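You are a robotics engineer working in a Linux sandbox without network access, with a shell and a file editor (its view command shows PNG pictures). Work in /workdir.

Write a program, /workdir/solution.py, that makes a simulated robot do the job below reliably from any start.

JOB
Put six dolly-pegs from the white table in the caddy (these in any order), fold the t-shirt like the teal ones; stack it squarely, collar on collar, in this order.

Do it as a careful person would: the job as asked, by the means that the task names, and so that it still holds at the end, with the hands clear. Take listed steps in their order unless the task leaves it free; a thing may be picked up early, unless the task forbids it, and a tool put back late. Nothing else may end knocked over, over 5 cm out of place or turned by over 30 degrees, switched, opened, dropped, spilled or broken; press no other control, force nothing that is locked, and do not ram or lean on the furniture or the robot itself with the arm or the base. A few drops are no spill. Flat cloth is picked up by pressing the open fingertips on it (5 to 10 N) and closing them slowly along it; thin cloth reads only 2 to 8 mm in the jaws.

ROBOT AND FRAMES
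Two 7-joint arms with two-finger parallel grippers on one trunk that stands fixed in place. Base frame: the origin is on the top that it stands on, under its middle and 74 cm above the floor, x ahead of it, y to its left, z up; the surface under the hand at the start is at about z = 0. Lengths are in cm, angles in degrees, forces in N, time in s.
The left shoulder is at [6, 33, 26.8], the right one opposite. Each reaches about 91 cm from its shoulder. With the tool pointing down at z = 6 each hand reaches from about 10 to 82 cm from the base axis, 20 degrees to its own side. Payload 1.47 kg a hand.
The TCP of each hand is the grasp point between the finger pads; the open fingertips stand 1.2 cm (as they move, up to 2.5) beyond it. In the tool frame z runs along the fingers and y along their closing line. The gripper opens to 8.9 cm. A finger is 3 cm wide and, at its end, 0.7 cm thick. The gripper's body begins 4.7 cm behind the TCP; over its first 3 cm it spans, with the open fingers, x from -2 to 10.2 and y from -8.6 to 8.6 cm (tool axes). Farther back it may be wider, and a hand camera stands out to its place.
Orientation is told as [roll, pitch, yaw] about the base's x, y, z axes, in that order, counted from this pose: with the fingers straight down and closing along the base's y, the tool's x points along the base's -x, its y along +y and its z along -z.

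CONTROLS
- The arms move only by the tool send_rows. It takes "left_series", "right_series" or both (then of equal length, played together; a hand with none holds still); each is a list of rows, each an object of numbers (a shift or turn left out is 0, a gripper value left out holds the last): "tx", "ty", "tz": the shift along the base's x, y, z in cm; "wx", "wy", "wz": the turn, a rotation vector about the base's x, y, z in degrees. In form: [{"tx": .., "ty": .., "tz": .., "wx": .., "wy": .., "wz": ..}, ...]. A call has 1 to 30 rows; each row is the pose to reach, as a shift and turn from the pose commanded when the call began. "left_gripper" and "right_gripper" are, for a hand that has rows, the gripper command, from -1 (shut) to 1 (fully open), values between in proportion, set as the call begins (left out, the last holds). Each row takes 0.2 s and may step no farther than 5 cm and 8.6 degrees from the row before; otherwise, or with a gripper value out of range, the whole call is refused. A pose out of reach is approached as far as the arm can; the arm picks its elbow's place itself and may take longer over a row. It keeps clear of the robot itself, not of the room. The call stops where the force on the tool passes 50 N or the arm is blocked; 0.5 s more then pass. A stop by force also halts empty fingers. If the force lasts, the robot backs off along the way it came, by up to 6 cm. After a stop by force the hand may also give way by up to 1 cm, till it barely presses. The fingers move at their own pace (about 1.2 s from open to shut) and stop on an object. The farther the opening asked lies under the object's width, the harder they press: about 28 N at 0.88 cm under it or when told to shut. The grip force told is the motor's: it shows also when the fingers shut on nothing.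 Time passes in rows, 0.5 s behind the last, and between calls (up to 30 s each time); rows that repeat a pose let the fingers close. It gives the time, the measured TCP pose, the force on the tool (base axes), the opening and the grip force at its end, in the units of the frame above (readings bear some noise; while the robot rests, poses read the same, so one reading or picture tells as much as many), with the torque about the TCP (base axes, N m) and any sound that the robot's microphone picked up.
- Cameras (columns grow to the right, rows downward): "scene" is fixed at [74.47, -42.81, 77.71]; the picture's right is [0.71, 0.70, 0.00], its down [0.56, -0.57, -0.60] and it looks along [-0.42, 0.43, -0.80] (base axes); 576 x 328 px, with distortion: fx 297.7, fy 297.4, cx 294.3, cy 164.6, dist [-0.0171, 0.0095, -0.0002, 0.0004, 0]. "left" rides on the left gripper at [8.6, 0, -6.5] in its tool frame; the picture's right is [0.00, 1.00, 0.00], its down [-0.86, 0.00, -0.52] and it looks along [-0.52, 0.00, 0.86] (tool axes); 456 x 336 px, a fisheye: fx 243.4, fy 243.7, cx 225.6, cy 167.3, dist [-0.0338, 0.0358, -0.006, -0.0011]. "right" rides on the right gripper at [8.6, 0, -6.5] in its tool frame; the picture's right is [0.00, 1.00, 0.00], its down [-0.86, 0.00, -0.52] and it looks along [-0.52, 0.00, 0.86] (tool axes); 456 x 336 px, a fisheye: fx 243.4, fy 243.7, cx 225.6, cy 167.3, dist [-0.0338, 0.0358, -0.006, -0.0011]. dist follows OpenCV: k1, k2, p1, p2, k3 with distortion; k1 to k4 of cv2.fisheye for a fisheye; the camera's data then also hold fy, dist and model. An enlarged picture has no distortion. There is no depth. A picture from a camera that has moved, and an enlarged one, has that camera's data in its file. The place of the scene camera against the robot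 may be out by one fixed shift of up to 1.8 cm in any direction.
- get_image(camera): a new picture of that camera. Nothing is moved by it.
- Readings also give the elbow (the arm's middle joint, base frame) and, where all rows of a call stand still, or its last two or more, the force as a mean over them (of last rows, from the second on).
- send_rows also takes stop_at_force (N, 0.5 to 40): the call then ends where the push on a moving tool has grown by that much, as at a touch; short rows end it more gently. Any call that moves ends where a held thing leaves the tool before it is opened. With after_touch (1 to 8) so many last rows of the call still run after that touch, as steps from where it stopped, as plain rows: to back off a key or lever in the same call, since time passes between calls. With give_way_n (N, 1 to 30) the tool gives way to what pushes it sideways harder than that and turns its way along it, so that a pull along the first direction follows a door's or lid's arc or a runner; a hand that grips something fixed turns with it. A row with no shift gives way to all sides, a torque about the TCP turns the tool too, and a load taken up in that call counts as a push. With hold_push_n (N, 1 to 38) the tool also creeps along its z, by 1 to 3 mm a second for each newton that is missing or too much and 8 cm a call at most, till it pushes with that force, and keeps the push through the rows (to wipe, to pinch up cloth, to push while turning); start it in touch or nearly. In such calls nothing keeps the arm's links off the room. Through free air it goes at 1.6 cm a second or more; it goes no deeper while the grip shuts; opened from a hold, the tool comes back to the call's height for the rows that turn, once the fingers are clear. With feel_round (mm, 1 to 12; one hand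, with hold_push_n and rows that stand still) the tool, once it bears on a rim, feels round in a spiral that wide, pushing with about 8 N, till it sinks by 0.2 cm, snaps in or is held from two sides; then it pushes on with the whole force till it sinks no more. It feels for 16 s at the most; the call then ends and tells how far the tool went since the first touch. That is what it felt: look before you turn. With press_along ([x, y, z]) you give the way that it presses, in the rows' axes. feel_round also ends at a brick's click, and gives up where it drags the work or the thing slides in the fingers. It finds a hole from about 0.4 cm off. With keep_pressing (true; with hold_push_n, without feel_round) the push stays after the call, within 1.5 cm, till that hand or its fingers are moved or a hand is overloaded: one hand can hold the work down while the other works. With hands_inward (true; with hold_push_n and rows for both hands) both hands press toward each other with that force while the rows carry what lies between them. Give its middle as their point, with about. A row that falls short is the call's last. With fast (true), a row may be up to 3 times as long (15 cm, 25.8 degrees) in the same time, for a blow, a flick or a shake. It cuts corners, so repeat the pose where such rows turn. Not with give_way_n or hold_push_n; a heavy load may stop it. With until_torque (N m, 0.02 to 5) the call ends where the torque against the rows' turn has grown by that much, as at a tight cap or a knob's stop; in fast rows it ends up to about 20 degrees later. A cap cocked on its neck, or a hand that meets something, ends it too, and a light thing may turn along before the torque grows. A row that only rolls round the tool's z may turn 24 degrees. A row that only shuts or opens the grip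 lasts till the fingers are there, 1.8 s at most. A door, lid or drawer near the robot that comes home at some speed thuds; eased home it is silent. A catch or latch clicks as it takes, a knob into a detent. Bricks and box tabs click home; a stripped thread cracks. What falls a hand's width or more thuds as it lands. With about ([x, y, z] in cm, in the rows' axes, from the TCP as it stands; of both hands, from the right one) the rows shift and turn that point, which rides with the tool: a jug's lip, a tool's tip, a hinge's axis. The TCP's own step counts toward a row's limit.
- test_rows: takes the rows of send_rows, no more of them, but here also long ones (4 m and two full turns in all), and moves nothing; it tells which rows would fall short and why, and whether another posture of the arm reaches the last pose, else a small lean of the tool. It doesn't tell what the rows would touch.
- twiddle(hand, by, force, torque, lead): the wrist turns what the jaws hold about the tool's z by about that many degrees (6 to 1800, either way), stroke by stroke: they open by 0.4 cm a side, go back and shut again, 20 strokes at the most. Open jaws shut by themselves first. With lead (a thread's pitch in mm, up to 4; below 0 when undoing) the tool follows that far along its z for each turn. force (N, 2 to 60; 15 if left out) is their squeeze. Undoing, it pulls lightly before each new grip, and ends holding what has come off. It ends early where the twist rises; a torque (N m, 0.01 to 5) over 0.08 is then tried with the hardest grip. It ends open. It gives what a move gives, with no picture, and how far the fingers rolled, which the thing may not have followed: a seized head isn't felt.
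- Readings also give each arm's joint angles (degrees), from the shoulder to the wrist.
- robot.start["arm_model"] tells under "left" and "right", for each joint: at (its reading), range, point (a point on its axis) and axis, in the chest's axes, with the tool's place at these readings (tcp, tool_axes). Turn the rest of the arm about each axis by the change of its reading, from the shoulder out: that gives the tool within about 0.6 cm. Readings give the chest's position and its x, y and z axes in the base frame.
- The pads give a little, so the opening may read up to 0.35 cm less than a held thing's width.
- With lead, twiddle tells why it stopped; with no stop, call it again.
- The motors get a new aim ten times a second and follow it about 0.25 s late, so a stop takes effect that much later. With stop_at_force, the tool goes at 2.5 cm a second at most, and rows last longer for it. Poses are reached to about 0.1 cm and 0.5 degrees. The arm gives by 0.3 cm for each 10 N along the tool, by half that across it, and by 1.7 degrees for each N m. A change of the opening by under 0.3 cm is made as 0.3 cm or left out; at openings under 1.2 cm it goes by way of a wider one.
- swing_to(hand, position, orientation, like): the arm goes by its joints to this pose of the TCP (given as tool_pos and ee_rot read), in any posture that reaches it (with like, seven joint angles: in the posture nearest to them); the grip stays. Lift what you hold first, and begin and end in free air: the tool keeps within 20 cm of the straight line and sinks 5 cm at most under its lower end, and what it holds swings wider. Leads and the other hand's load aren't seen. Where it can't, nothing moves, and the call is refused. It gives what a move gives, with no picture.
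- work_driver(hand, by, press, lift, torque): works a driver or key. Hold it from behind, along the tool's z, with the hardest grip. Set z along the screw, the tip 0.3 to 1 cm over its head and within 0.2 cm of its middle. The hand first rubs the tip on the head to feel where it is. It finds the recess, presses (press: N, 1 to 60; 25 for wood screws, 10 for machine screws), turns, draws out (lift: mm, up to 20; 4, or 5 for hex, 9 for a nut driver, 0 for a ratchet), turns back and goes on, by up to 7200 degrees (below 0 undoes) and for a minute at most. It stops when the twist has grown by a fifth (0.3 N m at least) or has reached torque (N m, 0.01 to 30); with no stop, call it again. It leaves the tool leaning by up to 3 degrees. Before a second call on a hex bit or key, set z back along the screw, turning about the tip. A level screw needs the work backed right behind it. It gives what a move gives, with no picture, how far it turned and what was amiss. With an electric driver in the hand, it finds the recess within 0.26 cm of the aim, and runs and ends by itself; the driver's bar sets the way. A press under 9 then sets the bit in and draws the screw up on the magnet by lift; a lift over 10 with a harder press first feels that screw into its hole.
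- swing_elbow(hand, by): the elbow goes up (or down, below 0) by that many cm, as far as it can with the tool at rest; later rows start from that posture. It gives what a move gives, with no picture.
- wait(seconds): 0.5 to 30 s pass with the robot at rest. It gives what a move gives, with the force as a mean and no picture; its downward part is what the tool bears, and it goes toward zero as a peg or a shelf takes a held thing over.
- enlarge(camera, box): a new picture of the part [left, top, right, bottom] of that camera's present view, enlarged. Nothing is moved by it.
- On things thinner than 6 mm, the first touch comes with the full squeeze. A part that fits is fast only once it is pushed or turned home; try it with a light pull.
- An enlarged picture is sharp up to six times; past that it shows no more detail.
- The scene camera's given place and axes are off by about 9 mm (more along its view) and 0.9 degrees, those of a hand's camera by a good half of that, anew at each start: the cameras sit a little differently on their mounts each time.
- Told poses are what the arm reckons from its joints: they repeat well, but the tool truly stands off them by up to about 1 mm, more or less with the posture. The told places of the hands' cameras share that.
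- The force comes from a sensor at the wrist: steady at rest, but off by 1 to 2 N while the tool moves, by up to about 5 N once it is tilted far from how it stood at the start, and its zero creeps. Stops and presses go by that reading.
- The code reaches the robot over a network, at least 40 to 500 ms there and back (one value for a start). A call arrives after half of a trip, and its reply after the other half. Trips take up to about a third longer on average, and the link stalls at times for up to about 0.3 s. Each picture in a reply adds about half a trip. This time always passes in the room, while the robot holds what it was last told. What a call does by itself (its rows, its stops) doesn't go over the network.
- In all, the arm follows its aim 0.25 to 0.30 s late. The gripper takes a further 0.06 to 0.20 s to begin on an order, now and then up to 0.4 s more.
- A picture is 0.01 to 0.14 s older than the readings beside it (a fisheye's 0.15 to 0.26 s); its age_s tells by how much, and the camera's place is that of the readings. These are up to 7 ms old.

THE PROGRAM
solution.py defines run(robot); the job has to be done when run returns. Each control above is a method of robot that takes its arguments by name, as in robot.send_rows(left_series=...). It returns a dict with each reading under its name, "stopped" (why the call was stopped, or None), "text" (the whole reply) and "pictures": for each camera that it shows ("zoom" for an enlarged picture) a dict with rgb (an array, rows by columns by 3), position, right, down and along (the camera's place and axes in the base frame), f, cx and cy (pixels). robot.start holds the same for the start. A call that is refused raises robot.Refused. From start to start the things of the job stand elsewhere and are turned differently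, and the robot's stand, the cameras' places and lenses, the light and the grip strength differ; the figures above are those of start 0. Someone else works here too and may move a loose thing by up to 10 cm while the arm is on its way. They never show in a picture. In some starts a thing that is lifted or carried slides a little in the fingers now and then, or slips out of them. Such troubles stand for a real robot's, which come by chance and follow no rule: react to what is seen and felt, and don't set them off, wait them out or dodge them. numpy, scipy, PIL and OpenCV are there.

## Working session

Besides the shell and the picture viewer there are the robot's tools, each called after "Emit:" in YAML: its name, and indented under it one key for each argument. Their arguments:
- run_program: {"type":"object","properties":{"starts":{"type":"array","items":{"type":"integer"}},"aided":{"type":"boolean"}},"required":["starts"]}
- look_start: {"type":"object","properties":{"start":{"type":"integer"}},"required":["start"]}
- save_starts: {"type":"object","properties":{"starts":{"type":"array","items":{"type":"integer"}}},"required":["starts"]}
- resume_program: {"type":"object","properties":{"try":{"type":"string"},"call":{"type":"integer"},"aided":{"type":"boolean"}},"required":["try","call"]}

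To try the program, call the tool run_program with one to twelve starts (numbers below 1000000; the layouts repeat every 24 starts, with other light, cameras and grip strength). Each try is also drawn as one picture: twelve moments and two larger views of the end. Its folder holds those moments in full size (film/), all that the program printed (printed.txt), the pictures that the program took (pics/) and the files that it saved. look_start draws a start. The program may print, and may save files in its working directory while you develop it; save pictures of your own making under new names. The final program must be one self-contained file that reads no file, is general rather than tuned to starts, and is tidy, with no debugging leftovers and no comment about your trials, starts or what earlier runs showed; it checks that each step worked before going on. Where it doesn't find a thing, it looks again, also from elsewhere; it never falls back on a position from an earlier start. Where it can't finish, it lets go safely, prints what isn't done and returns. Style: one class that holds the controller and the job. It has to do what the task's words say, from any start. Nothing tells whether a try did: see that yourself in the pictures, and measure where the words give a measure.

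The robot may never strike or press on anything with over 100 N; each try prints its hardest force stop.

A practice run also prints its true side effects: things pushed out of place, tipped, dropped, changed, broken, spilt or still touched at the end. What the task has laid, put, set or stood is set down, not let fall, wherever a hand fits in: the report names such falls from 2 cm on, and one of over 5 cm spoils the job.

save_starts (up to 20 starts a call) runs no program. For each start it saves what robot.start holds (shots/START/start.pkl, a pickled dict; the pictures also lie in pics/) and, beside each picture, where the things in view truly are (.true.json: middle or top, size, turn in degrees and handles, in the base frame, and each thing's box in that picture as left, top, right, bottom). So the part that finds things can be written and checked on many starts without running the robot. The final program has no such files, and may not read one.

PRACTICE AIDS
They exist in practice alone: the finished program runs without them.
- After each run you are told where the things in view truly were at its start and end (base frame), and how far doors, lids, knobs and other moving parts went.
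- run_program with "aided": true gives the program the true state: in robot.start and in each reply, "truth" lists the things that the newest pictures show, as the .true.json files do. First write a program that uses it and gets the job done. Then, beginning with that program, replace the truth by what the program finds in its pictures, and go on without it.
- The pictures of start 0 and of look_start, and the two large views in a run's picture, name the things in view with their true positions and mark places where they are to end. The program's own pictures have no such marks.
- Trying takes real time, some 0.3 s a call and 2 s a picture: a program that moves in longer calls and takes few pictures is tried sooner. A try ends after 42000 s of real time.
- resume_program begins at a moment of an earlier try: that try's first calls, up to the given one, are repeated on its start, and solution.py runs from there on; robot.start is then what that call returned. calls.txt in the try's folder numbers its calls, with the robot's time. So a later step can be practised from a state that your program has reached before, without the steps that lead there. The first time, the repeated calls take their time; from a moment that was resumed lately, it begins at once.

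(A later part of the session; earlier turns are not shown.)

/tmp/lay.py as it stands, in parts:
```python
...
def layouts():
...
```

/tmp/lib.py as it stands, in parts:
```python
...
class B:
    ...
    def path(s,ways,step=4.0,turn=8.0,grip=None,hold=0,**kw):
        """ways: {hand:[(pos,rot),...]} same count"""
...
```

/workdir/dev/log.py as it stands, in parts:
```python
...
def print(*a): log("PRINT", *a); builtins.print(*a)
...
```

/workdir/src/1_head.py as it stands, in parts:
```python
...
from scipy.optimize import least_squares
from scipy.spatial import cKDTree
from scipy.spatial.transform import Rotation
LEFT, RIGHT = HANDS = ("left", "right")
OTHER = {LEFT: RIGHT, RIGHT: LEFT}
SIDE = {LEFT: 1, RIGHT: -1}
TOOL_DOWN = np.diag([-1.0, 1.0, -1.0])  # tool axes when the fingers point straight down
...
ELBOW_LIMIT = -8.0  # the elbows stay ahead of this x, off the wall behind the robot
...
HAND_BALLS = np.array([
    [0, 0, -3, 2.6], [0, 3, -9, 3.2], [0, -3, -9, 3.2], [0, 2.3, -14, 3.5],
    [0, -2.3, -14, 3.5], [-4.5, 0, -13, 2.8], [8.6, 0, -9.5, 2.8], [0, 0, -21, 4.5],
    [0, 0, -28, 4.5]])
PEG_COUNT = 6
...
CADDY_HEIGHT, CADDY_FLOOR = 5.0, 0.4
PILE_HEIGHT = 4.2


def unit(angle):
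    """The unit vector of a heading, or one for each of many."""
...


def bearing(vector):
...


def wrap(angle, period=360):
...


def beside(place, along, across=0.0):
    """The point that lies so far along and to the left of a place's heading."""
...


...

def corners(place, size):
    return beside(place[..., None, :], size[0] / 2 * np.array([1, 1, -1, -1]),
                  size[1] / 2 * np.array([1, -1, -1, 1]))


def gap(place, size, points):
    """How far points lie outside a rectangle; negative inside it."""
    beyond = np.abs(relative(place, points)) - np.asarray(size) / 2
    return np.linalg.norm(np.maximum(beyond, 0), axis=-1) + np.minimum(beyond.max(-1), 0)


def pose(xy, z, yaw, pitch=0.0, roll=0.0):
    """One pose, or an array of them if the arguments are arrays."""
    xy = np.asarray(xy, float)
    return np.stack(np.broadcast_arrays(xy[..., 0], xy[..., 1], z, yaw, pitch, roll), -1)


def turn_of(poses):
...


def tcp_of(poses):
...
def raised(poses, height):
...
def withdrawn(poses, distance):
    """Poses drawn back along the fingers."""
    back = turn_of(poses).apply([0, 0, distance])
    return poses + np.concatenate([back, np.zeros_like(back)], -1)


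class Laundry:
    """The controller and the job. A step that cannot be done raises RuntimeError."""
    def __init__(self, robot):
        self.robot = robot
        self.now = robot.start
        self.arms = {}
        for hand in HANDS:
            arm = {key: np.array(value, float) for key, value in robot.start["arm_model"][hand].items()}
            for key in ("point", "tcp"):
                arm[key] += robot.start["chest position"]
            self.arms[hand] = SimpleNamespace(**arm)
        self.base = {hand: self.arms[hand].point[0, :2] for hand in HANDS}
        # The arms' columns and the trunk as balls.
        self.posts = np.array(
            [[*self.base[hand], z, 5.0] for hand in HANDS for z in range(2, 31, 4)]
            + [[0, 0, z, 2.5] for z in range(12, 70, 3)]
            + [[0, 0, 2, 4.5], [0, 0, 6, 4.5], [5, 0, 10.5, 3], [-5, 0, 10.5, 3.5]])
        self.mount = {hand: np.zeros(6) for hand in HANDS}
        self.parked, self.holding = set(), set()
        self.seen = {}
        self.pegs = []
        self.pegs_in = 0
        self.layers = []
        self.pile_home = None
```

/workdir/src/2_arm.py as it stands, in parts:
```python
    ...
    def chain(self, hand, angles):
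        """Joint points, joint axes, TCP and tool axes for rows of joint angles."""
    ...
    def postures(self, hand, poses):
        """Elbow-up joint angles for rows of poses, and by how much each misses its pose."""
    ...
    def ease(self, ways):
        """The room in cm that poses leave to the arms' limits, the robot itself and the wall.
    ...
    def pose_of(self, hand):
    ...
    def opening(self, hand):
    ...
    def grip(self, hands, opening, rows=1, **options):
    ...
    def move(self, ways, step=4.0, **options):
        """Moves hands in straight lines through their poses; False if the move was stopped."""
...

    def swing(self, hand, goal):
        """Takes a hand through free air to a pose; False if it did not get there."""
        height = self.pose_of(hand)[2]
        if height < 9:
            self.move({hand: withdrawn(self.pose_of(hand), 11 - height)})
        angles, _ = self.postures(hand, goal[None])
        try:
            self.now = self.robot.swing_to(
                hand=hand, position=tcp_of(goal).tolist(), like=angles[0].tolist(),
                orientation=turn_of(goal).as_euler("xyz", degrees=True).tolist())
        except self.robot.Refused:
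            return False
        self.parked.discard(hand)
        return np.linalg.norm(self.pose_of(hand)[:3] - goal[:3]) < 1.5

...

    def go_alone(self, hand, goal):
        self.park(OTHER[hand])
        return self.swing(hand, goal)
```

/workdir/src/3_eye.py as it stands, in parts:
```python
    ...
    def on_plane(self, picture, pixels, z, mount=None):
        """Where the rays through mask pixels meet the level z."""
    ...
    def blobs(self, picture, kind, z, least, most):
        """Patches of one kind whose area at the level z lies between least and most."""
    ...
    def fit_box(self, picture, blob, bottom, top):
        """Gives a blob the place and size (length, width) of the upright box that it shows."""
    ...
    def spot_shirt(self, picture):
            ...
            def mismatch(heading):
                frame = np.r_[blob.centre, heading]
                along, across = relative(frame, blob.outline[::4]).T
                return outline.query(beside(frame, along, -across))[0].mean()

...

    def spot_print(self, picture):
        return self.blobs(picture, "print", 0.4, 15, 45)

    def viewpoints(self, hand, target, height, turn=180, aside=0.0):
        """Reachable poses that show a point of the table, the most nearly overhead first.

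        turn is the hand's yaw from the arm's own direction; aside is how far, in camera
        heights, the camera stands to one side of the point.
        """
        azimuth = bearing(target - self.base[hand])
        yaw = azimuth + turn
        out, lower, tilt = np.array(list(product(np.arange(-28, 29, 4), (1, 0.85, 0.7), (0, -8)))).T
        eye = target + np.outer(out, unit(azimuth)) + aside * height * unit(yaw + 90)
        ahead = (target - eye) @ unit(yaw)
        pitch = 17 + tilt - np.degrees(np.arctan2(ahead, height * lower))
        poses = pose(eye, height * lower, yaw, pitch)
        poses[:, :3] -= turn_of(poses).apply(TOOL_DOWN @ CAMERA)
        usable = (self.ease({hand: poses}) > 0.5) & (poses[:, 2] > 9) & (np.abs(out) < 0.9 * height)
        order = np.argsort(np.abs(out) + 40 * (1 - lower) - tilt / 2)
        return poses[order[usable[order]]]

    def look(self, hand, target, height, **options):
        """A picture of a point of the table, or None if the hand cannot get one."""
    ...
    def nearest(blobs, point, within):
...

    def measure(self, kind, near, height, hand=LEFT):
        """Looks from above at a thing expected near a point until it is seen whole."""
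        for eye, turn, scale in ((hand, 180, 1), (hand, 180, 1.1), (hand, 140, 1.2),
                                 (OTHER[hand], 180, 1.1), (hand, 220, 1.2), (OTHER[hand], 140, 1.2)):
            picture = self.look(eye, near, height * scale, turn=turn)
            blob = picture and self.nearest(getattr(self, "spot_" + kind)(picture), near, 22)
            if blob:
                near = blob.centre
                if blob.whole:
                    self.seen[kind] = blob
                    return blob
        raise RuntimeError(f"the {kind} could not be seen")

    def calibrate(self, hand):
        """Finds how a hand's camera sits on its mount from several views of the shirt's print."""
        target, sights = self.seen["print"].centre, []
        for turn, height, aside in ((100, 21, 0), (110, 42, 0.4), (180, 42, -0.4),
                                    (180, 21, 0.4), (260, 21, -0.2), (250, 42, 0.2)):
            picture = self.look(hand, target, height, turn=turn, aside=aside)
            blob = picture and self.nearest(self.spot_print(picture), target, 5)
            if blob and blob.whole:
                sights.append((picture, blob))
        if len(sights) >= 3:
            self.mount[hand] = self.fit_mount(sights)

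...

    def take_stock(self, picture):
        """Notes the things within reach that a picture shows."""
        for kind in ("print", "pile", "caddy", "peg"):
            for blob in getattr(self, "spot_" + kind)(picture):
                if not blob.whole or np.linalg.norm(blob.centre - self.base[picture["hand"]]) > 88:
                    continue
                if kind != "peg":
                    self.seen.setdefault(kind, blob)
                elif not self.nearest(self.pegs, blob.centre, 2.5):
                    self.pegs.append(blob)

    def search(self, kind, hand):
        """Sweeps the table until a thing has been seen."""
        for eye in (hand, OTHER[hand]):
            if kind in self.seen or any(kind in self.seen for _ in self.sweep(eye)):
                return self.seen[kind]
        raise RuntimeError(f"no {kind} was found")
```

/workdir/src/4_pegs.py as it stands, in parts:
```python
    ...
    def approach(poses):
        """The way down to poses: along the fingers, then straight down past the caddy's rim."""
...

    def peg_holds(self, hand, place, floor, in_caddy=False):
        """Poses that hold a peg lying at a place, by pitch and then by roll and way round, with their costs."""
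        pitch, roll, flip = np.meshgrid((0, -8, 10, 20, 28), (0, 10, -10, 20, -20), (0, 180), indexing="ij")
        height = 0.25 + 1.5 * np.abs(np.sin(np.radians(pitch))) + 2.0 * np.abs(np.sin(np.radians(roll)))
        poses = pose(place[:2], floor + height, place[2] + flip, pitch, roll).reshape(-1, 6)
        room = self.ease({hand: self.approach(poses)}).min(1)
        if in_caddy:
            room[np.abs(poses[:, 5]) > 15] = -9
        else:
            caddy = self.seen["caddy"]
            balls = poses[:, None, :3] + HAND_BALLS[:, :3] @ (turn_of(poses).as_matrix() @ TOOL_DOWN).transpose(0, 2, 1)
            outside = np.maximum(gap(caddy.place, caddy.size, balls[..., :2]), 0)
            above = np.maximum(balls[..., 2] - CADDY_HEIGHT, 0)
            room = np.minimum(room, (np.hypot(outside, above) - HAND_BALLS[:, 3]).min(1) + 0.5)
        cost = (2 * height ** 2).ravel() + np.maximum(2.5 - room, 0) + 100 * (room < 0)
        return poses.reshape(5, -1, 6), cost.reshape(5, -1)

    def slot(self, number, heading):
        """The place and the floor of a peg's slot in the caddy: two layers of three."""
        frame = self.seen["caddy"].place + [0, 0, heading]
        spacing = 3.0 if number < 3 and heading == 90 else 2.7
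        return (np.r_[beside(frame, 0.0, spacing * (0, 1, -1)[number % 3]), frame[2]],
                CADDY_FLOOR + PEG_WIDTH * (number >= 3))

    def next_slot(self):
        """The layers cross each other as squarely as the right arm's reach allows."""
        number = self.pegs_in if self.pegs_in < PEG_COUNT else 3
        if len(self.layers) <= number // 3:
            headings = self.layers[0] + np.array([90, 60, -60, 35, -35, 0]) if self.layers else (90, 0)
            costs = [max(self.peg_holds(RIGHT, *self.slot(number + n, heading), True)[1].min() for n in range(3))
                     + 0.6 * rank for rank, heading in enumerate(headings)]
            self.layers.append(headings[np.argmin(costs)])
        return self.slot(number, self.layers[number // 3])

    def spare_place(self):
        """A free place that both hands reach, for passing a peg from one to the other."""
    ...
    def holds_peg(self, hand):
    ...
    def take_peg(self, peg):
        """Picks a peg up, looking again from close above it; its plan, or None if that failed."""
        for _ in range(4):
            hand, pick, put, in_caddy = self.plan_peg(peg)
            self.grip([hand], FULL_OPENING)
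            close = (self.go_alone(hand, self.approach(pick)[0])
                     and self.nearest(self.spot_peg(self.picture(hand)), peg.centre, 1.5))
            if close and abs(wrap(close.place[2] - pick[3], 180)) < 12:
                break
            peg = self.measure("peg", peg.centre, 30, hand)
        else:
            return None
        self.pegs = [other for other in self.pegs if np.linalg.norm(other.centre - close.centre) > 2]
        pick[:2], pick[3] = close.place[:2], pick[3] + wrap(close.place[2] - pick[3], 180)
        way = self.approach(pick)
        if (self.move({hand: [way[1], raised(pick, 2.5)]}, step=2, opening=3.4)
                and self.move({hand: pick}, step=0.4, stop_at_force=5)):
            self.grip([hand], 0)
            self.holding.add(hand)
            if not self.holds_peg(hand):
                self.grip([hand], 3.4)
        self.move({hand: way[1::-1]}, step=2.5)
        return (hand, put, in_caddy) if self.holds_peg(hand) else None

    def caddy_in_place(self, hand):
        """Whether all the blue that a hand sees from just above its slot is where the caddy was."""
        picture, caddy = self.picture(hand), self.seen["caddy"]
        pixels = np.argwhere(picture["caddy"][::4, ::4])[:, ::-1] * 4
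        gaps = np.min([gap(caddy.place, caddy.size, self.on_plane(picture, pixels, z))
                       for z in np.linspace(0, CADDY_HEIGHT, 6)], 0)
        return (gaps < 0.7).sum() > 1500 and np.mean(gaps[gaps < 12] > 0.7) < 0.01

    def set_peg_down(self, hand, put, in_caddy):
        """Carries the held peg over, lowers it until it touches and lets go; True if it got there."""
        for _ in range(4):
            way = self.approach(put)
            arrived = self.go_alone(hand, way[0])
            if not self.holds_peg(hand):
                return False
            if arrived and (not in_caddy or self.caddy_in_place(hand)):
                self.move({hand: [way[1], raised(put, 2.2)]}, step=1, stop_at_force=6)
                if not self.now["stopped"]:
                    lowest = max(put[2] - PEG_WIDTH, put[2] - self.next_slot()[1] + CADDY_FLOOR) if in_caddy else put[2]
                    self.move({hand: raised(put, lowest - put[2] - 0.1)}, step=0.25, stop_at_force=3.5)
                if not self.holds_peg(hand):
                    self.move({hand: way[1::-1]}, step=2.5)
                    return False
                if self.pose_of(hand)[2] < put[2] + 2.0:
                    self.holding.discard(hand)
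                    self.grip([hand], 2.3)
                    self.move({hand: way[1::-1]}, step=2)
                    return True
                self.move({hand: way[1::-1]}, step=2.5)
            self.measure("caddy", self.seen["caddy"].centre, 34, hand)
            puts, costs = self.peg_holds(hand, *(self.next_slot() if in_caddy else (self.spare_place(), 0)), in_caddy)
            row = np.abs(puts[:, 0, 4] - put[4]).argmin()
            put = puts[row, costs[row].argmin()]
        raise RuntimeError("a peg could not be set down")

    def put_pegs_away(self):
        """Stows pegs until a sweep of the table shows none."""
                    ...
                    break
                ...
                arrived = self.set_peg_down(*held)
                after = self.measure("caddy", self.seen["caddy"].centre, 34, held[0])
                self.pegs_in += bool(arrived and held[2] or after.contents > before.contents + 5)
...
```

```bash
cd /workdir && for r in runs/011_*; do grep -B2 'FAILED' $r/log.txt | grep swing | sed 's/FAILED.*| r/FAILED r/; s/F\[[^]]*\] w[0-9.]* g[0-9.]*//' | cut -c1-190 | sed "s/^/$(basename $r | cut -c10-) /"; done | awk '{k=$0; sub(/^[0-9]+/,"",k); sub(/FAILED.*/,"F",k); sub(/ok.*/,"ok",k); if(!(k in s)){s[k]=1; print}}' | head -50
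```

```text
0   swing left [37.9 29.   9.9 83.  17.   0. ] ok [  -2.  -17.   -1.  153.   22.   49. -116.] 
0   swing left [-2.7 32.9 30.  93.  28.1  0. ] FAILED r [ 35.1 -57.4  28.  140.2  -0.1  -0.1]  [  -2.  -17.   -1.  153.   22.   49. -116.] 
0   swing right [ 14.6 -51.5  34.9 115.   17.    0. ] ok [-66. -70.   0. 144.   1.  89.  -1.] 
0   swing right [  0.7 -13.3  34.9 285.   17.    0. ] FAILED r [ 26.3 -35.3  34.9 173.3  16.8   0.9]  STOP stopped (right hand): the arm was blocked (forearm on something outside); the command
0   swing right [  1.5 -16.2  34.4 285.   22.    0. ] FAILED r [ 26.3 -33.8  34.9 177.2  16.9   1.1]  STOP stopped (right hand): the arm was blocked (forearm on something outside); the command
0   swing right [  1.1 -14.7  35.8 285.    9.    0. ] FAILED r [  26.2  -32.4   34.9 -178.8   16.7    1. ]  STOP stopped (right hand): the arm was blocked (forearm on something outside); the c
12   swing left [ 29.3 -29.6  12.3 197.1  -8.    0. ] FAILED r [ 35.2 -57.4  28.  139.9   0.1   0.1]  [  35.   53.    4.   53.   -8.   67. -145.] 
14   swing right [ 16.9 -12.2  13.8 367.8  28.    0. ] FAILED r [ 24.9 -38.1  11.8  12.7  27.9  -0.1]  [ -7. -22.   3. 154.  -7.  76. 166.] 
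17   swing right [  8.2 -51.9  22.9  96.6  17.    0. ] FAILED r [ 14.7 -51.5  34.9 115.2  17.3   0.1]  [-66. -70.   1. 144.   1.  89.  -1.] 
17   swing right [  8.2 -52.   22.9  96.7  17.    0. ] FAILED r [  7.1 -59.9  12.1 144.9   0.2   0.1]  [-83. -36.  -4. 163.  -3.  53. -50.] 
17   swing right [  8.2 -51.9  22.9  96.8  17.    0. ] FAILED r [ 11.5 -55.6  12.3 -35.2   9.7   0.3]  [-72. -36.   1. 161.  -6.  63. 147.] 
17   swing right [  8.2 -52.   22.9  96.8  17.    0. ] FAILED r [  8.4 -58.1  14.   54.9  -8.1   0.2]  [-85. -34.  -3. 157.   3.  64.  35.] 
17   swing right [  8.2 -51.9  22.9  96.7  17.    0. ] FAILED r [  11.1  -59.    13.8 -125.1   -0.1    0. ]  [ -74.  -39.   -5.  161.   -4.   57. -131.] 
19   swing left [37.2 26.5  9.9 78.2 17.   0. ] ok [   3.  -17.   -2.  154.   22.   49. -116.] 
19   swing left [-2.9 33.8 30.  88.2 28.1  0. ] FAILED r [ 35.1 -57.4  28.  140.    0.2  -0.1]  [   3.  -17.   -2.  154.   22.   49. -116.] 
4   swing right [ 39.  -28.3  11.9 252.8  -8.    0. ] FAILED r [  20.4  -17.1   23.  -108.5    7.6    5.6]  STOP stopped (right hand): the arm was blocked; the commanded pose is now the measur
5   swing left [ 43.2 -30.   14.2 342.4  -8.  -10. ] FAILED r [ 35.1 -57.4  28.  140.1   0.    0.1]  [ 66.  38.   2.  77.  17.  77. 121.] 
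7   swing right [ 35.1 -57.4  28.  140.    0.    0. ] FAILED r [  16.7  -18.9   25.4 -127.1    9.5   -0.3]  STOP stopped (right hand): the arm was blocked (upper arm on something outside); the
7   swing left [ 12.6 -14.1  12.3 241.6  -8.    0. ] FAILED r [  18.   -19.2   25.9 -130.8    9.2   -0.3]  STOP stopped (right hand): the arm was blocked (upper arm on something outside); the 
7   swing left [ 13.6 -10.6  22.9 100.   17.    0. ] FAILED r [  18.1  -19.1   26.3 -130.6    9.6   -0.5]  STOP stopped (right hand): the arm was blocked (upper arm on something outside); the 
7   swing left [ 13.2  -8.   22.3 100.   23.7   0. ] FAILED r [  18.2  -19.1   26.5 -130.6    9.8   -0.6]  STOP stopped (right hand): the arm was blocked (upper arm on something outside); the 
7   swing left [ 13.4  -9.1  23.8 100.    9.    0. ] FAILED r [  18.4  -19.    26.8 -130.8   10.3   -0.8]  STOP stopped (right hand): the arm was blocked (upper arm on something outside); the 
7   swing left [ 13.6 -10.6  26.3 100.   17.    0. ] FAILED r [  18.4  -18.9   27.  -130.8   10.5   -1. ]  STOP stopped (right hand): the arm was blocked (upper arm on something outside); the 
7   swing left [ 13.2  -7.9  25.7 100.   23.1   0. ] FAILED r [  18.5  -18.9   27.1 -130.9   10.9   -1.2]  STOP stopped (right hand): the arm was blocked (upper arm on something outside); the 
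7   swing left [ 13.4  -9.1  27.2 100.    9.    0. ] FAILED r [  18.5  -18.8   27.3 -131.    11.2   -1.4]  STOP stopped (right hand): the arm was blocked (upper arm on something outside); the 
7   swing left [ 17.4 -11.3  29.7  60.   17.    0. ] FAILED r [  18.6  -18.7   27.5 -131.    11.7   -1.6]  STOP stopped (right hand): the arm was blocked (upper arm on something outside); the 
7   swing left [16.3 -8.1 29.3 60.  21.3  0. ] FAILED r [  18.8  -18.6   27.9 -131.    12.2   -1.9]  STOP stopped (right hand): the arm was blocked (upper arm on something outside); the comman
7   swing left [ 18.2 -10.   30.6  60.    9.    0. ] FAILED r [  18.9  -18.6   28.1 -131.2   12.6   -2. ]  STOP stopped (right hand): the arm was blocked (upper arm on something outside); the 
7   swing left [ 35.1  57.4  28.  220.    0.    0. ] ok [-39. -19.  -1. 124.  -0.  76.   0.] 
7   swing right [ 62.7 -31.6  11.9  15.3  -8.    0. ] FAILED r [  17.   -21.3   29.5 -134.2   15.    -0.3]  STOP stopped (right hand): the arm was blocked (upper arm on something outside); the
7   swing right [ 58.  -31.6  18.9 181.6  17.    0. ] FAILED r [  19.2  -20.1   30.5 -137.1   15.    -0.3]  STOP stopped (right hand): the arm was blocked; the commanded pose is now the measur
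7   swing right [ 60.6 -31.5  19.7 181.6   9.4   0. ] FAILED r [  22.3  -18.9   31.9 -141.6   14.4   -0.1]  STOP stopped (right hand): the arm was blocked; the commanded pose is now the measur
7   swing right [ 55.6 -31.6  18.2 181.6  24.6   0. ] FAILED r [  22.8  -18.6   31.8 -141.8   14.5    0.1]  STOP stopped (right hand): the arm was blocked (upper arm on something outside); the
7   swing right [ 58.  -31.6  21.9 181.6  17.    0. ] FAILED r [  23.5  -18.4   32.  -142.7   14.4    0.2]  STOP stopped (right hand): the arm was blocked; the commanded pose is now the measur
8   swing right [ 31.3   8.2  30.9 169.   17.    0. ] ok [ 65.  -3.   2. 106. -17.  75.  82.] 
8   swing right [ 18.2  20.   29.8 239.   32.9   0. ] FAILED r [ 31.3   8.2  30.9 168.9  17.    0.2]  [ 65.  -3.   2. 106. -17.  75.  82.] 
8   swing right [ 17.4  18.5  30.2 239.   24.9   0. ] FAILED r [ 31.3   8.2  30.9 168.9  17.    0.2]  [ 65.  -3.   2. 106. -17.  75.  82.] 
8   swing right [ 16.7  17.4  29.6 239.   37.9   0. ] FAILED r [ 31.3   8.2  30.9 168.9  17.    0.2]  [ 65.  -3.   2. 106. -17.  75.  82.] 
9   swing right [ 28.5   3.8  30.9 169.2  17.    0. ] ok [ 65. -13.   2. 116. -17.  75.  83.] 
9   swing right [ 16.8  18.   30.  239.2  27.8   0. ] FAILED r [ 28.6   3.8  30.9 169.1  17.2   0.2]  [ 65. -13.   2. 116. -17.  75.  83.] 
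9   swing left [ 18.5 -15.9  22.9 104.3  17.    0. ] FAILED r [ 35.2 -57.4  28.  139.9   0.    0. ]  [ 66.  17.   4. 107.  14.  54.  45.] 
9   swing left [ 19.2 -18.5  23.6 104.3  10.3   0. ] FAILED r [ 35.2 -57.4  28.  139.9   0.    0. ]  [ 66.  17.   4. 107.  14.  54.  45.] 
```

```bash
cd /workdir && python3 - <<'EOF'
import re
def sub(f,a,b,c=1):
    s=open(f).read(); assert a in s,(f,a); open(f,'w').write(s.replace(a,b,c))
f='src/2_arm.py'
s=open(f).read(); i=s.index('    def swing(self, hand, goal):'); j=s.index('    def go_alone')
s=s[:i]+'''    def swing_straight(self, hand, goal):
        """One swing by the joints, unless it would take the elbow too far back; True if it arrived."""
        angles = self.postures(hand, goal[None])[0][0]
        elbow = self.chain(hand, np.linspace(self.now[hand + "_joint angles"], angles, 12))[0][:, 2, 0]
        if elbow.min() < min(elbow[0], ELBOW_LIMIT) - 2:
            return False
        try:
            self.now = self.robot.swing_to(
                hand=hand, position=tcp_of(goal).tolist(), like=angles.tolist(),
                orientation=turn_of(goal).as_euler("xyz", degrees=True).tolist())
        except self.robot.Refused:
            return False
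        self.parked.discard(hand)
        return np.linalg.norm(self.pose_of(hand)[:3] - goal[:3]) < 1.5

    def open_pose(self, hand, azimuth):
        """A pose well above the table with the arm unfolded."""
        return pose(self.base[hand] + 38 * unit(azimuth), 28, 180 + azimuth)

    def swing(self, hand, goal):
        """Takes a hand through free air to a pose, if need be by way of open poses; True if it arrived."""
        here = self.pose_of(hand)
        if here[2] < 9:
            self.move({hand: withdrawn(here, 11 - here[2])})
        for end in (here, goal):
            if self.swing_straight(hand, goal):
                return True
            azimuth = bearing(withdrawn(end, 25)[:2] - self.base[hand])
            self.swing_straight(hand, self.open_pose(hand, np.clip(azimuth, -58, 58)))
        return self.swing_straight(hand, goal)

    def park(self, hand):
        """Puts a hand up and out to its own side."""
        if hand not in self.parked and self.swing(hand, self.open_pose(hand, 40 * SIDE[hand])):
            self.parked.add(hand)

'''+s[j:]
open(f,'w').write(s)
EOF
python3 - <<'EOF'
import sys; sys.path.insert(0,'/tmp'); from lay import layouts
import numpy as np
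np.set_printoptions(precision=1,suppress=True,linewidth=200)
for s,L in layouts().items(): print(s,L['shirt'],L['pile'],L['caddy'],len(L['pegs']))
EOF
```

```text
0 [41.1 24.  -0.1] [44.  62.9 -5. ] [ 47.9 -12.6 -35. ] 6
1 [47.2 16.4 -3. ] [37.  58.8 25. ] [ 29.8 -21.9 -87. ] 6
2 [41.1 24.  -0.1] [43.  63.3  7. ] [ 39.7 -10.   96. ] 6
3 [46.1 24.  -0.1] [47.3 64.4 33. ] [ 24.9  -8.3 170. ] 6
4 [47.9 19.4  1. ] [ 52.7  60.1 -15. ] [ 12.6 -12.8 169. ] 6
5 [41.1 24.  -0.1] [49.2 63.3 33. ] [ 43.7 -31.2 162. ] 6
6 [39.1 24.  -1.5] [ 37.8  62.5 -12. ] [ 25.1 -29.2  94. ] 6
7 [46.2 22.8 -1.4] [33.4 66.9 18. ] [ 14.7 -16.   62. ] 6
8 [42.9 23.9  2.4] [36.7 64.  18. ] [   1.9  -16.1 -110. ] 6
9 [39.8 19.3 -2.8] [53.2 62.9 29. ] [ 20.  -21.4 -16. ] 6
10 [41.1 25.   0.7] [35.4 64.8 10. ] [ 17.8  -8.4 -75. ] 6
11 [46.1 19.  -0.1] [42.5 64.  -9. ] [ 33.  -22.1  93. ] 6
12 [46.1 19.  -0.1] [57.  55.7  2. ] [  27.9  -27.7 -163. ] 6
13 [45.  19.   2.1] [54.6 63.3 -7. ] [ 34.1 -24.3 -91. ] 6
14 [35.2 16.   3.3] None None 6
15 [46.1 19.  -0.1] [ 46.6  58.1 -20. ] [ 32.2 -15.2  87. ] 6
16 [40.4 18.6  1.4] [46.8 61.5 27. ] [ 23. -33. 109.] 6
17 [29.7 -6.2 -0.6] [ 37.9  34.4 -27. ] [  8.9 -57.4  55. ] 6
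18 [39.9 11.4 -0.6] None None 6
19 [39.4 20.4 -9.7] None None 6
20 [46.1 19.  -0.1] [48.6 59.8  2. ] [  38.7  -16.1 -179. ] 6
21 [31.1 -6.  -0.1] [ 31.5  37.5 -13. ] [ 33.3 -38.5 101. ] 6
22 [40.5 20.6  1.5] [ 46.8  63.9 -11. ] None 6
23 [35.7 17.3  3.6] None None 6
```

```bash
cd /workdir && python3 - <<'EOF'
def sub(f,a,b,c=1):
    s=open(f).read(); assert a in s,(f,a); open(f,'w').write(s.replace(a,b,c))
def between(f,a,b,new):
    s=open(f).read(); i=s.index(a); j=s.index(b,i) if b else len(s); open(f,'w').write(s[:i]+new+s[j:])
f='src/1_head.py'
sub(f,'from scipy.spatial import cKDTree','from scipy.spatial import ConvexHull, cKDTree')
sub(f,'PILE_HEIGHT = 4.2\n','''PILE_SIZE, PILE_HEIGHT = np.array([22.9, 18.9]), 4.2
STRIP_WIDTH = 18.0
''')
between(f,'def corners(','def gap(','''def spread(place, size):
    """The corners, the middles of the sides and the centre of a rectangle."""
    along, across = np.array(list(product((-0.5, 0, 0.5), repeat=2))).T
    return beside(place[..., None, :], size[0] * along, size[1] * across)


''')
sub(f,'def pose(xy','''def apart(place, size, other_place, other_size):
    """The distance between two rectangles; negative where they overlap."""
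    return np.minimum(gap(place[..., None, :], size, spread(other_place, other_size)).min(-1),
                      gap(other_place[..., None, :], other_size, spread(place, size)).min(-1))


def pose(xy''')
sub(f,'        self.pegs = []\n','        self.table_marks = list(self.base.values())\n        self.pegs = []\n')

f='src/3_eye.py'
sub(f,'''    def spot_print(''','''    def spot_stack(self, picture):
        """The folded shirt on top of the pile."""
        for blob in self.blobs(picture, "shirt", PILE_HEIGHT + 1.5, 200, 900):
            yield self.fit_box(picture, blob, PILE_HEIGHT + 0.5, PILE_HEIGHT + 1.5)

    def spot_print(''')
sub(f,'''        usable = (self.ease({hand: poses}) > 0.5) & (poses[:, 2] > 9) & (np.abs(out) < 0.9 * height)
''','''        usable = ((self.ease({hand: poses}) > 0.5) & (poses[:, 2] > 9) & (np.abs(out) < 0.9 * height)
                  & ((poses[:, :2] - self.base[hand]) @ unit(azimuth) > 10))
''')
between(f,'    def measure(','    def calibrate(','''    def measure(self, kind, near, height, hand=LEFT, yaw=None):
        """Looks from above at a thing until it is seen whole.

        near is a point, or a place whose heading tells which way round the thing lies.
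        """
        target = near[:2]
        for eye, turn, scale in ((hand, 0, 1), (hand, 0, 1.1), (hand, -40, 1.2), (OTHER[hand], 0, 1.1),
                                 (hand, 40, 1.2), (OTHER[hand], -40, 1.2)):
            turn += 180 if yaw is None else yaw - bearing(target - self.base[eye])
            picture = self.look(eye, target, height * scale, turn=turn)
            blob = picture and self.nearest(getattr(self, "spot_" + kind)(picture), target, 22)
            if blob and blob.whole:
                if len(near) == 3:
                    quarters = round((near[2] - blob.place[2]) / 90)
                    blob.place[2] += 90 * quarters
                    blob.size = np.roll(blob.size, quarters)
                self.seen[kind] = blob
                return blob
            if blob:
                target = blob.centre
        raise RuntimeError(f"the {kind} could not be seen")

    def in_place(self, hand, kind, top):
        """Whether a thing, as a hand sees it now, still lies within the outline last measured."""
        picture, hull = self.picture(hand), ConvexHull(self.seen[kind].outline).equations
        mask = picture["shirt" if kind in ("strip", "stack") else kind]
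        contours = cv2.findContours(mask, cv2.RETR_EXTERNAL, cv2.CHAIN_APPROX_NONE)[0]
        if not contours:
            return False
        pixels = max(contours, key=cv2.contourArea)[:, 0]
        outside = np.min([(self.on_plane(picture, pixels, z) @ hull[:, :2].T + hull[:, 2]).max(1)
                          for z in np.linspace(0, top, 6)], 0)
        return np.mean(outside > 1.0) < 0.03

''')
between(f,'    def take_stock(','    def search(','''    def take_stock(self, picture):
        """Notes the things within reach that a picture shows."""
        for kind in ("print", "pile", "caddy", "peg"):
            for blob in getattr(self, "spot_" + kind)(picture):
                if np.linalg.norm(blob.centre - self.base[picture["hand"]]) > 88:
                    continue
                if kind != "peg":
                    self.seen.setdefault(kind, blob)
                elif blob.whole and not self.nearest(self.pegs, blob.centre, 2.5):
                    self.pegs.append(blob)

''')

f='src/4_pegs.py'
sub(f,'''            caddy = self.seen["caddy"]
            balls = poses[:, None, :3] + HAND_BALLS[:, :3] @ (turn_of(poses).as_matrix() @ TOOL_DOWN).transpose(0, 2, 1)
            outside = np.maximum(gap(caddy.place, caddy.size, balls[..., :2]), 0)
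            above = np.maximum(balls[..., 2] - CADDY_HEIGHT, 0)
            room = np.minimum(room, (np.hypot(outside, above) - HAND_BALLS[:, 3]).min(1) + 0.5)
''','''            room = np.minimum(room, self.room_by_caddy(poses))
''')
sub(f,'    def peg_holds(','''    def room_by_caddy(self, poses):
        """The room between the caddy and a hand at rows of poses."""
        caddy, axes = self.seen["caddy"], turn_of(poses).as_matrix() @ TOOL_DOWN
        balls = poses[:, None, :3] + HAND_BALLS[:, :3] @ axes.transpose(0, 2, 1)
        outside = np.maximum(gap(caddy.place, caddy.size, balls[..., :2]), 0)
        above = np.maximum(balls[..., 2] - CADDY_HEIGHT, 0)
        return (np.hypot(outside, above) - HAND_BALLS[:, 3]).min(1) + 0.5

    def peg_holds(''')
sub(f,'spacing = 3.0 if number < 3 and heading == 90 else 2.7','spacing = 2.7 if number < 3 and heading == 0 else 3.05')
sub(f,'''    def next_slot(self):
        """The layers cross each other as squarely as the right arm's reach allows."""
        number = self.pegs_in if self.pegs_in < PEG_COUNT else 3
''','''    def next_slot(self, skip=0):
        """The layers cross each other as squarely as the right arm's reach allows."""
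        number = min(self.pegs_in, PEG_COUNT - 1)
''')
sub(f,'max(self.peg_holds(RIGHT, *self.slot(number + n, heading), True)[1].min() for n in range(3))','max(self.peg_holds(RIGHT, *self.slot(number + n, heading), True)[1].min()\n                         for n in range(3))')
sub(f,'return self.slot(number, self.layers[number // 3])','return self.slot(number - number % 3 + (number + skip) % 3, self.layers[number // 3])')
sub(f,'''        self.pegs = [other for other''','''        self.table_marks.append(close.centre)
        self.pegs = [other for other''')
between(f,'    def caddy_in_place(','    def put_pegs_away(','''    def set_peg_down(self, hand, put, in_caddy):
        """Carries the held peg over, lowers it until it touches and lets go; True if it got there."""
        taken = 0
        for _ in range(6):
            way = self.approach(put)
            arrived = self.go_alone(hand, way[0])
            if not self.holds_peg(hand):
                return False
            if arrived and (not in_caddy or self.in_place(hand, "caddy", CADDY_HEIGHT)):
                if self.move({hand: [way[1], raised(put, 2.2)]}, step=1, stop_at_force=6):
                    depth = self.next_slot()[1] - CADDY_FLOOR if in_caddy else 0
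                    self.move({hand: raised(put, -depth - 0.1)}, step=0.25, stop_at_force=3.5)
                settled = self.pose_of(hand)[2] < put[2] + (1.0 if taken < 2 else 2.0)
                if self.holds_peg(hand) and settled:
                    self.holding.discard(hand)
                    self.grip([hand], 2.3)
                    self.move({hand: way[1::-1]}, step=2)
                    return True
                self.move({hand: way[1::-1]}, step=2.5)
                taken += 1
            self.measure("caddy", self.seen["caddy"].place, 34, hand)
            goal = self.next_slot(taken) if in_caddy else (self.spare_place(), 0)
            puts, costs = self.peg_holds(hand, *goal, in_caddy)
            row = np.abs(puts[:, 0, 4] - put[4]).argmin()
            put = puts[row, costs[row].argmin()]
        raise RuntimeError("a peg could not be set down")

''')
sub(f,'after = self.measure("caddy", self.seen["caddy"].centre, 34, held[0])','after = self.measure("caddy", before.place, 34, held[0])')
EOF
cat > src/5_cloth.py <<'EOF'

    # ---------------------------------------------------------------------- pile

    def pushes(self, pile, lengths):
        """Ways to slide the pile along an arc with two fingertips against one of its sides.

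        Gives, for each, the pile's places on the way, the left hand's poses and a cost.
        """
        face, slip, bend, length = np.array(list(product(
            range(0, 360, 90), range(-24, 25, 4), np.linspace(-1.2, 1.2, 7), lengths))).T[..., None]
        gone = length * np.linspace(0, 1, 5)
        turned = bend * gone
        chords = (gone * np.sinc(turned / 360))[..., None] * unit(pile[2] + face + slip + turned / 2)
        places = pile + np.dstack([chords, turned])
        facing = places + np.dstack([0 * chords, face + 0 * turned])
        depth, reach = (np.where(face % 180, *PILE_SIZE[::order]) / 2 for order in (-1, 1))
        # The fingers stand either side of the line along which the push has to act.
        aside = np.clip(-depth * np.tan(np.radians(slip)) - 1.1 * bend, 5.5 - reach, reach - 5.5)
        poses = withdrawn(pose(beside(facing, -depth - 1.4, aside), 1.05, facing[..., 2] + 180, 25), -1.3)
        behind = poses[:, [0, -1]] + np.pad(2.5 * unit(poses[:, [0, -1], 3]), ((0, 0), (0, 0), (0, 4)))
        poses = np.concatenate([behind[:, :1], poses, behind[:, 1:]], 1)
        return places, poses, (0.03 * np.abs(slip) + 0.02 * np.abs(turned[:, -1:]))[:, 0]

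    def push_room(self, poses):
        ends = poses[:, [0, 3, -2]]
        return np.minimum(self.ease({LEFT: np.concatenate([ends, raised(ends[:, :1], 10)], 1)}).min(1),
                          self.room_by_caddy(poses[:, 0]))

    def push(self, poses, kind):
        """Makes one push; False if the pile was not where it had been seen."""
        if not (self.go_alone(LEFT, raised(poses[0], 11)) and self.in_place(LEFT, kind, PILE_HEIGHT + 3)):
            return False
        down = self.move({LEFT: poses[0]}, step=0.5, stop_at_force=5)
        if down:
            self.move({LEFT: poses[1]}, step=0.6)
            self.move({LEFT: poses[2:]}, step=1.4)
        self.move({LEFT: raised(self.pose_of(LEFT), 12)})
        return down

    def berths(self, pile):
        """Pushes after which both hands can lay the shirt on the pile: its places, the poses, the costs."""
        places, poses, costs = self.pushes(pile, np.arange(0, 43, 3.0))
        length = np.linalg.norm(places[:, -1, :2] - pile[:2], axis=1)
        keep = ((np.linalg.norm(places[:, -1, :2] - self.base[RIGHT], axis=1) < 82)
                & (np.linalg.norm(places[:, -1, :2] - self.base[LEFT], axis=1) > 24)
                & (self.on_table(spread(places[:, -1], PILE_SIZE)).min(1) > -2)
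                & ((length > 0) | (costs == 0)))
        places, poses, costs, length = places[keep], poses[keep], costs[keep], length[keep]
        room = np.minimum(self.ease(self.laying(places[:, -1:])).min(1),
                          np.where(length > 0, self.push_room(poses), np.inf))
        costs += 0.1 * length + (length > 0) + np.maximum(3 - room, 0)
        order = np.argsort(costs)
        order = order[room[order] > 0]
        return places[order], poses[order], costs[order]

    def plan_berth(self, strips, strip_costs):
        """The best pair of a place for the strip and a push of the pile that keeps clear of it."""
        size, plans = [self.seen["shirt"].size[0], STRIP_WIDTH], []
        for places, poses, cost in zip(*self.berths(self.seen["pile"].place)):
            if plans and cost + strip_costs.min() > plans[-1][0]:
                break
            room = apart(strips[:, None], size, places, PILE_SIZE).min(1)
            costs = cost + strip_costs + 0.7 * np.maximum(5 - room, 0) + 100 * (room < 1.5)
            if not plans or costs.min() < plans[-1][0]:
                plans.append((costs.min(), strips[costs.argmin()], places[-1], poses))
        if not plans or plans[-1][0] > 100:
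            raise RuntimeError("there is no room to fold the shirt onto the pile")
        return plans[-1][1:]

    def fetch_pile(self):
        """Slides the pile to where both hands can lay the shirt on it."""
        pile = self.measure("pile", self.seen["pile"].place, 42)
        for _ in range(4):
            if self.ease(self.laying(pile.place)).min() > 0:
                return
            _, berth, poses = self.plan_berth(self.seen["strip"].place[None], np.zeros(1))
            pushed = self.push(poses, "pile")
            if pushed and self.pile_home is None:
                self.pile_home = pile.place
            pile = self.measure("pile", berth if pushed else pile.place, 42)
        raise RuntimeError("the pile could not be brought within reach of both hands")

    def return_pile(self):
        """Slides the pile, with whatever lies on it, back to where it was."""
        kind = "stack" if "stack" in self.seen else "pile"
        for _ in range(5):
            if self.pile_home is None:
                return
            pile = self.seen[kind].place

            def miss(places):
                off = places - self.pile_home
                return np.hypot(np.linalg.norm(off[..., :2], axis=-1), wrap(off[..., 2]) / 6)

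            if miss(pile) < 2.5:
                return
            places, poses, costs = self.pushes(pile, np.arange(1, 45, 1.0))
            best = np.argsort(miss(places[:, -1]) + 0.3 * costs)[:400]
            best = best[self.push_room(poses[best]) > 0]
            if not len(best):
                break
            self.measure(kind, places[best[0], -1] if self.push(poses[best[0]], kind) else pile, 44)
        raise RuntimeError("the pile is not quite back in its place")

    # --------------------------------------------------------------------- shirt

    def on_table(self, points):
        """How far points lie within the area that is known to be table, because things lay there."""
        hull = ConvexHull(self.table_marks).equations
        return -(points @ hull[:, :2].T + hull[:, 2]).max(-1)

    def side_holds(self, place, across, z, slack=0.0):
        """Both hands on one line along the shirt: the left at the hem, the right at the shoulder."""
        half = self.seen["shirt"].size[0] / 2
        return {hand: pose(beside(place, along, across), z, place[..., 2] + 180)
                for hand, along in ((LEFT, half - HEM_IN - slack / 2), (RIGHT, SHOULDER_IN - half + slack / 2))}

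    @staticmethod
    def middle_holds(place, along, z, slack=0.0):
        """Both hands on one line across the strip, one at either edge, with their cameras outward."""
        return {hand: pose(beside(place, along, SIDE[hand] * (STRIP_WIDTH - 2 * EDGE_IN - slack) / 2), z,
                           place[..., 2] - 90 * SIDE[hand]) for hand in HANDS}

    def lifting(self, strip):
        """The way that lifts the shirt by its side until it hangs over the strip's place."""
        shirt = self.seen["shirt"]
        places = shirt.place + (strip - shirt.place) * np.array([[0.05], [0.35], [1]])
        return self.side_holds(places, np.array([2, 3.5, 3.5]) - SIDE_IN,
                               np.array([10, 24, shirt.size[1] / 2 + SIDE_IN + 0.8]), -0.5)

    def zigzag(self, strip):
        """The way that lays the far sleeve down, turns back over it and ends on the near sleeve."""
        hanging = self.seen["shirt"].size[1] / 2 + SIDE_IN
        return self.side_holds(strip, np.array([3.5, REVERSAL - 0.5, 0]) - SIDE_IN + 0.5,
                               np.array([hanging - 0.9, REVERSAL, 1]), -0.5)

    def laying(self, pile):
        """The way that sets the hanging strip's ends on the pile's collar end and lays it over the pile."""
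        return self.middle_holds(pile, np.array(LAY_ALONG), PILE_HEIGHT + np.array(LAY_HEIGHT), -0.3)

    def plan_strip(self):
        """Where to lay the strip so that both folds can be made."""
        shirt, caddy = self.seen["shirt"], self.seen["caddy"]
        size = [shirt.size[0], STRIP_WIDTH]
        strips = shirt.place + list(product(range(-12, 19, 2), range(-27, 22, 3), range(10, 101, 10)))
        room = np.min([self.on_table(spread(strips, size)).min(1) + 2,
                       apart(strips, size, caddy.place, caddy.size) - 2,
                       (gap(strips[:, None], size, self.posts[:, :2]) - self.posts[:, 3]).min(1) - 3], 0)
        strips, room = strips[room > 0], room[room > 0]
        for way in (self.zigzag, self.lifting, lambda strip: self.middle_holds(strip, MIDDLE, np.array([0, 26]))):
            room = np.minimum(room, self.ease(way(strips[:, None])).min(1))
            strips, room = strips[room > 0], room[room > 0]
            if not len(strips):
                raise RuntimeError("there is no room to fold the shirt")
        change = strips - shirt.place
        costs = 0.08 * np.linalg.norm(change[:, :2], axis=1) + 0.03 * np.abs(change[:, 2] - 35)
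        return self.plan_berth(strips, costs + np.maximum(3 - room, 0))[0]

    def hover(self, holds, opening):
        """Brings both hands over their holds, one after the other from their own sides."""
        for hand in HANDS:
            self.park(hand)
        self.grip(HANDS, opening)
        outward = {hand: np.r_[6 * unit(bearing(holds[hand][:2] - holds[OTHER[hand]][:2])), 13, 0, 0, 0]
                   for hand in HANDS}
        if not all(self.swing(hand, holds[hand] + outward[hand]) for hand in HANDS):
            raise RuntimeError("the hands could not be brought to the shirt")

    def pinch(self, holds, opening, least):
        """Presses the open fingertips on the cloth and shuts them along it; True if both got a fold."""
        self.move({hand: [raised(holds[hand], 5), holds[hand]] for hand in HANDS}, step=2.5)
        rest = {hand: self.now[hand + "_ft_force"][2] for hand in HANDS}
        press = dict(hold_push_n=PINCH_FORCE, press_along=[0, 0, -1])
        for _ in range(4):
            self.grip(HANDS, opening, rows=3, **press)
            if all(self.now[hand + "_ft_force"][2] - rest[hand] > 0.6 * PINCH_FORCE for hand in HANDS):
                break
        self.grip(HANDS, 0, rows=2, **press)
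        self.holding.update(HANDS)
        if self.holds_cloth(least):
            return True
        self.let_go(opening)
        return False

    def holds_cloth(self, least):
        return all(self.opening(hand) > least for hand in HANDS)

    def let_go(self, opening=3.0, away=(0, 0)):
        """Opens both hands a little and lifts them clear of the cloth."""
        self.grip(HANDS, opening)
        self.holding.clear()
        here = {hand: self.pose_of(hand) for hand in HANDS}
        self.move({hand: here[hand] + [[*away, 5, 0, 0, 0], [*away, 14, 0, 0, 0]] for hand in HANDS})

    def fold_sides(self):
        """Turns the spread shirt into a strip with both sides tucked under."""
        pile = self.measure("pile", self.search("pile", LEFT).centre, 42)
        self.table_marks += [*spread(pile.place, pile.size), *self.seen["shirt"].outline[::5],
                             *spread(self.seen["caddy"].place, self.seen["caddy"].size)]
        for _ in range(4):
            shirt = self.measure("shirt", self.seen["shirt"].centre, 60, yaw=self.seen["shirt"].place[2] + 180)
            strip = self.plan_strip()
            holds = self.side_holds(shirt.place, -SIDE_IN, 0.7)
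            self.hover(holds, 3)
            if all(self.in_place(hand, "shirt", 1) for hand in HANDS) and self.pinch(holds, 3, 0.2):
                break
        else:
            raise RuntimeError("the shirt could not be picked up")
        self.move(self.lifting(strip))
        self.grip(HANDS, 0)
        if not self.holds_cloth(0.15):
            raise RuntimeError("the shirt slipped out of the fingers")
        self.move(self.zigzag(strip), step=3)
        self.let_go(away=unit(strip[2] - 90))
        self.measure("strip", strip, 50, yaw=strip[2] + 90)

    def fold_onto_pile(self):
        """Lifts the strip across its middle and lays it, halved, onto the pile."""
        for _ in range(4):
            strip = self.seen["strip"].place
            holds = self.middle_holds(strip, MIDDLE, 1.2)
            self.hover(holds, MIDDLE_OPENING)
            if self.in_place(LEFT, "strip", 2) and self.pinch(holds, MIDDLE_OPENING, 0.5):
                break
            self.measure("strip", strip, 50, yaw=strip[2] + 90)
        else:
            raise RuntimeError("the strip could not be picked up")
        pile = self.seen["pile"].place
        laying = self.laying(pile)
        lifting = self.middle_holds(strip, MIDDLE, np.array([10, laying[LEFT][0, 2]]), -0.3)
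        self.move({hand: [*lifting[hand], laying[hand][0]] for hand in HANDS}, step=3)
        self.grip(HANDS, 0)
        if not self.holds_cloth(0.2):
            raise RuntimeError("the strip slipped out of the fingers")
        self.move({hand: laying[hand][1:] for hand in HANDS}, step=3)
        self.let_go(away=unit(pile[2]))
        self.measure("stack", pile, 44)
EOF
cat > src/6_main.py <<'EOF'

    # ----------------------------------------------------------------------- job

    def survey(self):
        """Finds the shirt and calibrates both hands' cameras on its print."""
        self.park(RIGHT)
        self.search("print", LEFT)
        self.calibrate(LEFT)
        self.measure("shirt", self.seen["print"].centre + [3, 0], 60, yaw=180)
        self.calibrate(RIGHT)
        self.pegs.clear()

    def work(self):
        self.survey()
        self.put_pegs_away()
        self.fold_sides()
        self.fetch_pile()
        self.fold_onto_pile()
        self.return_pile()
        for hand in HANDS:
            self.park(hand)


def run(robot):
    Laundry(robot).work()
EOF
python3 - <<'EOF'
f='/workdir/src/1_head.py'
s=open(f).read()
s=s.replace('STRIP_WIDTH = 18.0\n','''STRIP_WIDTH = 18.0
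SIDE_IN, SHOULDER_IN, HEM_IN, REVERSAL = 9.2, 4.5, 2.0, 19.0
MIDDLE, EDGE_IN, MIDDLE_OPENING = 1.0, 1.3, 5.0
LAY_ALONG, LAY_HEIGHT = (-12.5, -11.5, 9.0), (22.8, 19.8, 1.8)
PINCH_FORCE = 8
''')
s=s.replace('''    back = turn_of(poses).apply([0, 0, distance])
''','''    back = turn_of(poses.reshape(-1, 6)).apply([0, 0, distance]).reshape(*poses.shape[:-1], 3)
''')
open(f,'w').write(s)
f='/tmp/lay.py'
s=open(f).read()
s=s.replace("    return out","""    out[14].update(pile=np.array([31.1,63.1,0]),caddy=np.array([14.5,-15.3,8.]))
    out[19].update(pile=np.array([26.9,64.8,26]),caddy=np.array([3.1,-14.3,-5.]))
    return out""")
open(f,'w').write(s)
EOF
cp /tmp/lay.py /workdir/dev/lay.py
cat > /workdir/dev/t3.py <<'EOF'
import sys,time,glob; sys.path.insert(0,'/workdir/dev'); from lay import layouts
exec(''.join(open(f).read() for f in sorted(glob.glob('/workdir/src/[1-6]_*.py'))))
np.set_printoptions(precision=0,suppress=True,linewidth=200)
def world(Lo):
    J=Laundry(SimpleNamespace(start=Lo['st'])); mk=lambda p,sz:SimpleNamespace(place=p,centre=p[:2],size=np.array(sz),on_cloth=False)
    J.seen=dict(caddy=mk(Lo['caddy'],[15,13]),shirt=mk(Lo['shirt'],[44.6,51.3]),pile=mk(Lo['pile'],[21.5,17.7]))
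    sh=Lo['shirt']; J.table_marks+=[*Lo['pegs'][:,:2],*spread(Lo['pile'],[21.5,17.7]),*spread(Lo['caddy'],[15,13]),*beside(sh,np.array([22.3,22.3,-12,-12,-22.3,-22.3]),np.array([16.6,-16.6,25.5,-25.5,7,-7]))]
    return J
if __name__=='__main__':
  for s,Lo in layouts().items():
    if Lo['caddy'] is None or Lo['pile'] is None or (len(sys.argv)>1 and str(s) not in sys.argv[1:]): continue
    J=world(Lo); t=time.time(); sh=Lo['shirt']
    try:
        strip=J.plan_strip(); t1=time.time()-t
        _,berth,poses=J.plan_berth(strip[None],np.zeros(1))
        J.pile_home=Lo['pile']; places,ps,costs=J.pushes(berth,np.arange(1,45,1.)); off=places[:,-1]-Lo['pile']; miss=np.hypot(np.linalg.norm(off[:,:2],axis=1),off[:,2]/6)
        best=np.argsort(miss+.3*costs)[:400]; ok=best[J.push_room(ps[best])>0]
        print(s,'shirt',sh,'strip',strip,'pile',Lo['pile'],'berth',berth,'gap %.1f'%apart(strip,[44.6,18],berth,PILE_SIZE),'ease grip %.1f lift %.1f zig %.1f lay %.1f push %.1f'%(J.ease(J.side_holds(sh,-SIDE_IN,np.array([.7,13]))).min(),J.ease(J.lifting(strip)).min(),J.ease(J.zigzag(strip)).min(),J.ease(J.laying(berth)).min(),J.push_room(poses[None])[0]),'back %.1f'%(miss[ok[0]] if len(ok) else -1),'t %.1f %.1f'%(t1,time.time()-t-t1))
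    except RuntimeError as e: print(s,e)
EOF
python3 dev/t3.py
```

```text
0 there is no room to fold the shirt onto the pile
1 shirt [47. 16. -3.] strip [ 49. -11.  87.] pile [37. 59. 25.] berth [ 51.  27. -18.] gap 2.7 ease grip 5.3 lift 1.9 zig 0.8 lay 0.8 push 8.0 back 0.0 t 1.4 0.7
2 there is no room to fold the shirt onto the pile
3 there is no room to fold the shirt onto the pile
4 there is no room to fold the shirt onto the pile
5 there is no room to fold the shirt onto the pile
6 there is no room to fold the shirt onto the pile
7 there is no room to fold the shirt onto the pile
8 there is no room to fold the shirt onto the pile
9 there is no room to fold the shirt onto the pile
10 there is no room to fold the shirt onto the pile
11 there is no room to fold the shirt onto the pile
12 there is no room to fold the shirt onto the pile
13 there is no room to fold the shirt onto the pile
14 there is no room to fold the shirt onto the pile
15 there is no room to fold the shirt onto the pile
16 there is no room to fold the shirt onto the pile
17 there is no room to fold the shirt onto the pile
19 there is no room to fold the shirt onto the pile
20 there is no room to fold the shirt onto the pile
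21 there is no room to fold the shirt onto the pile
```

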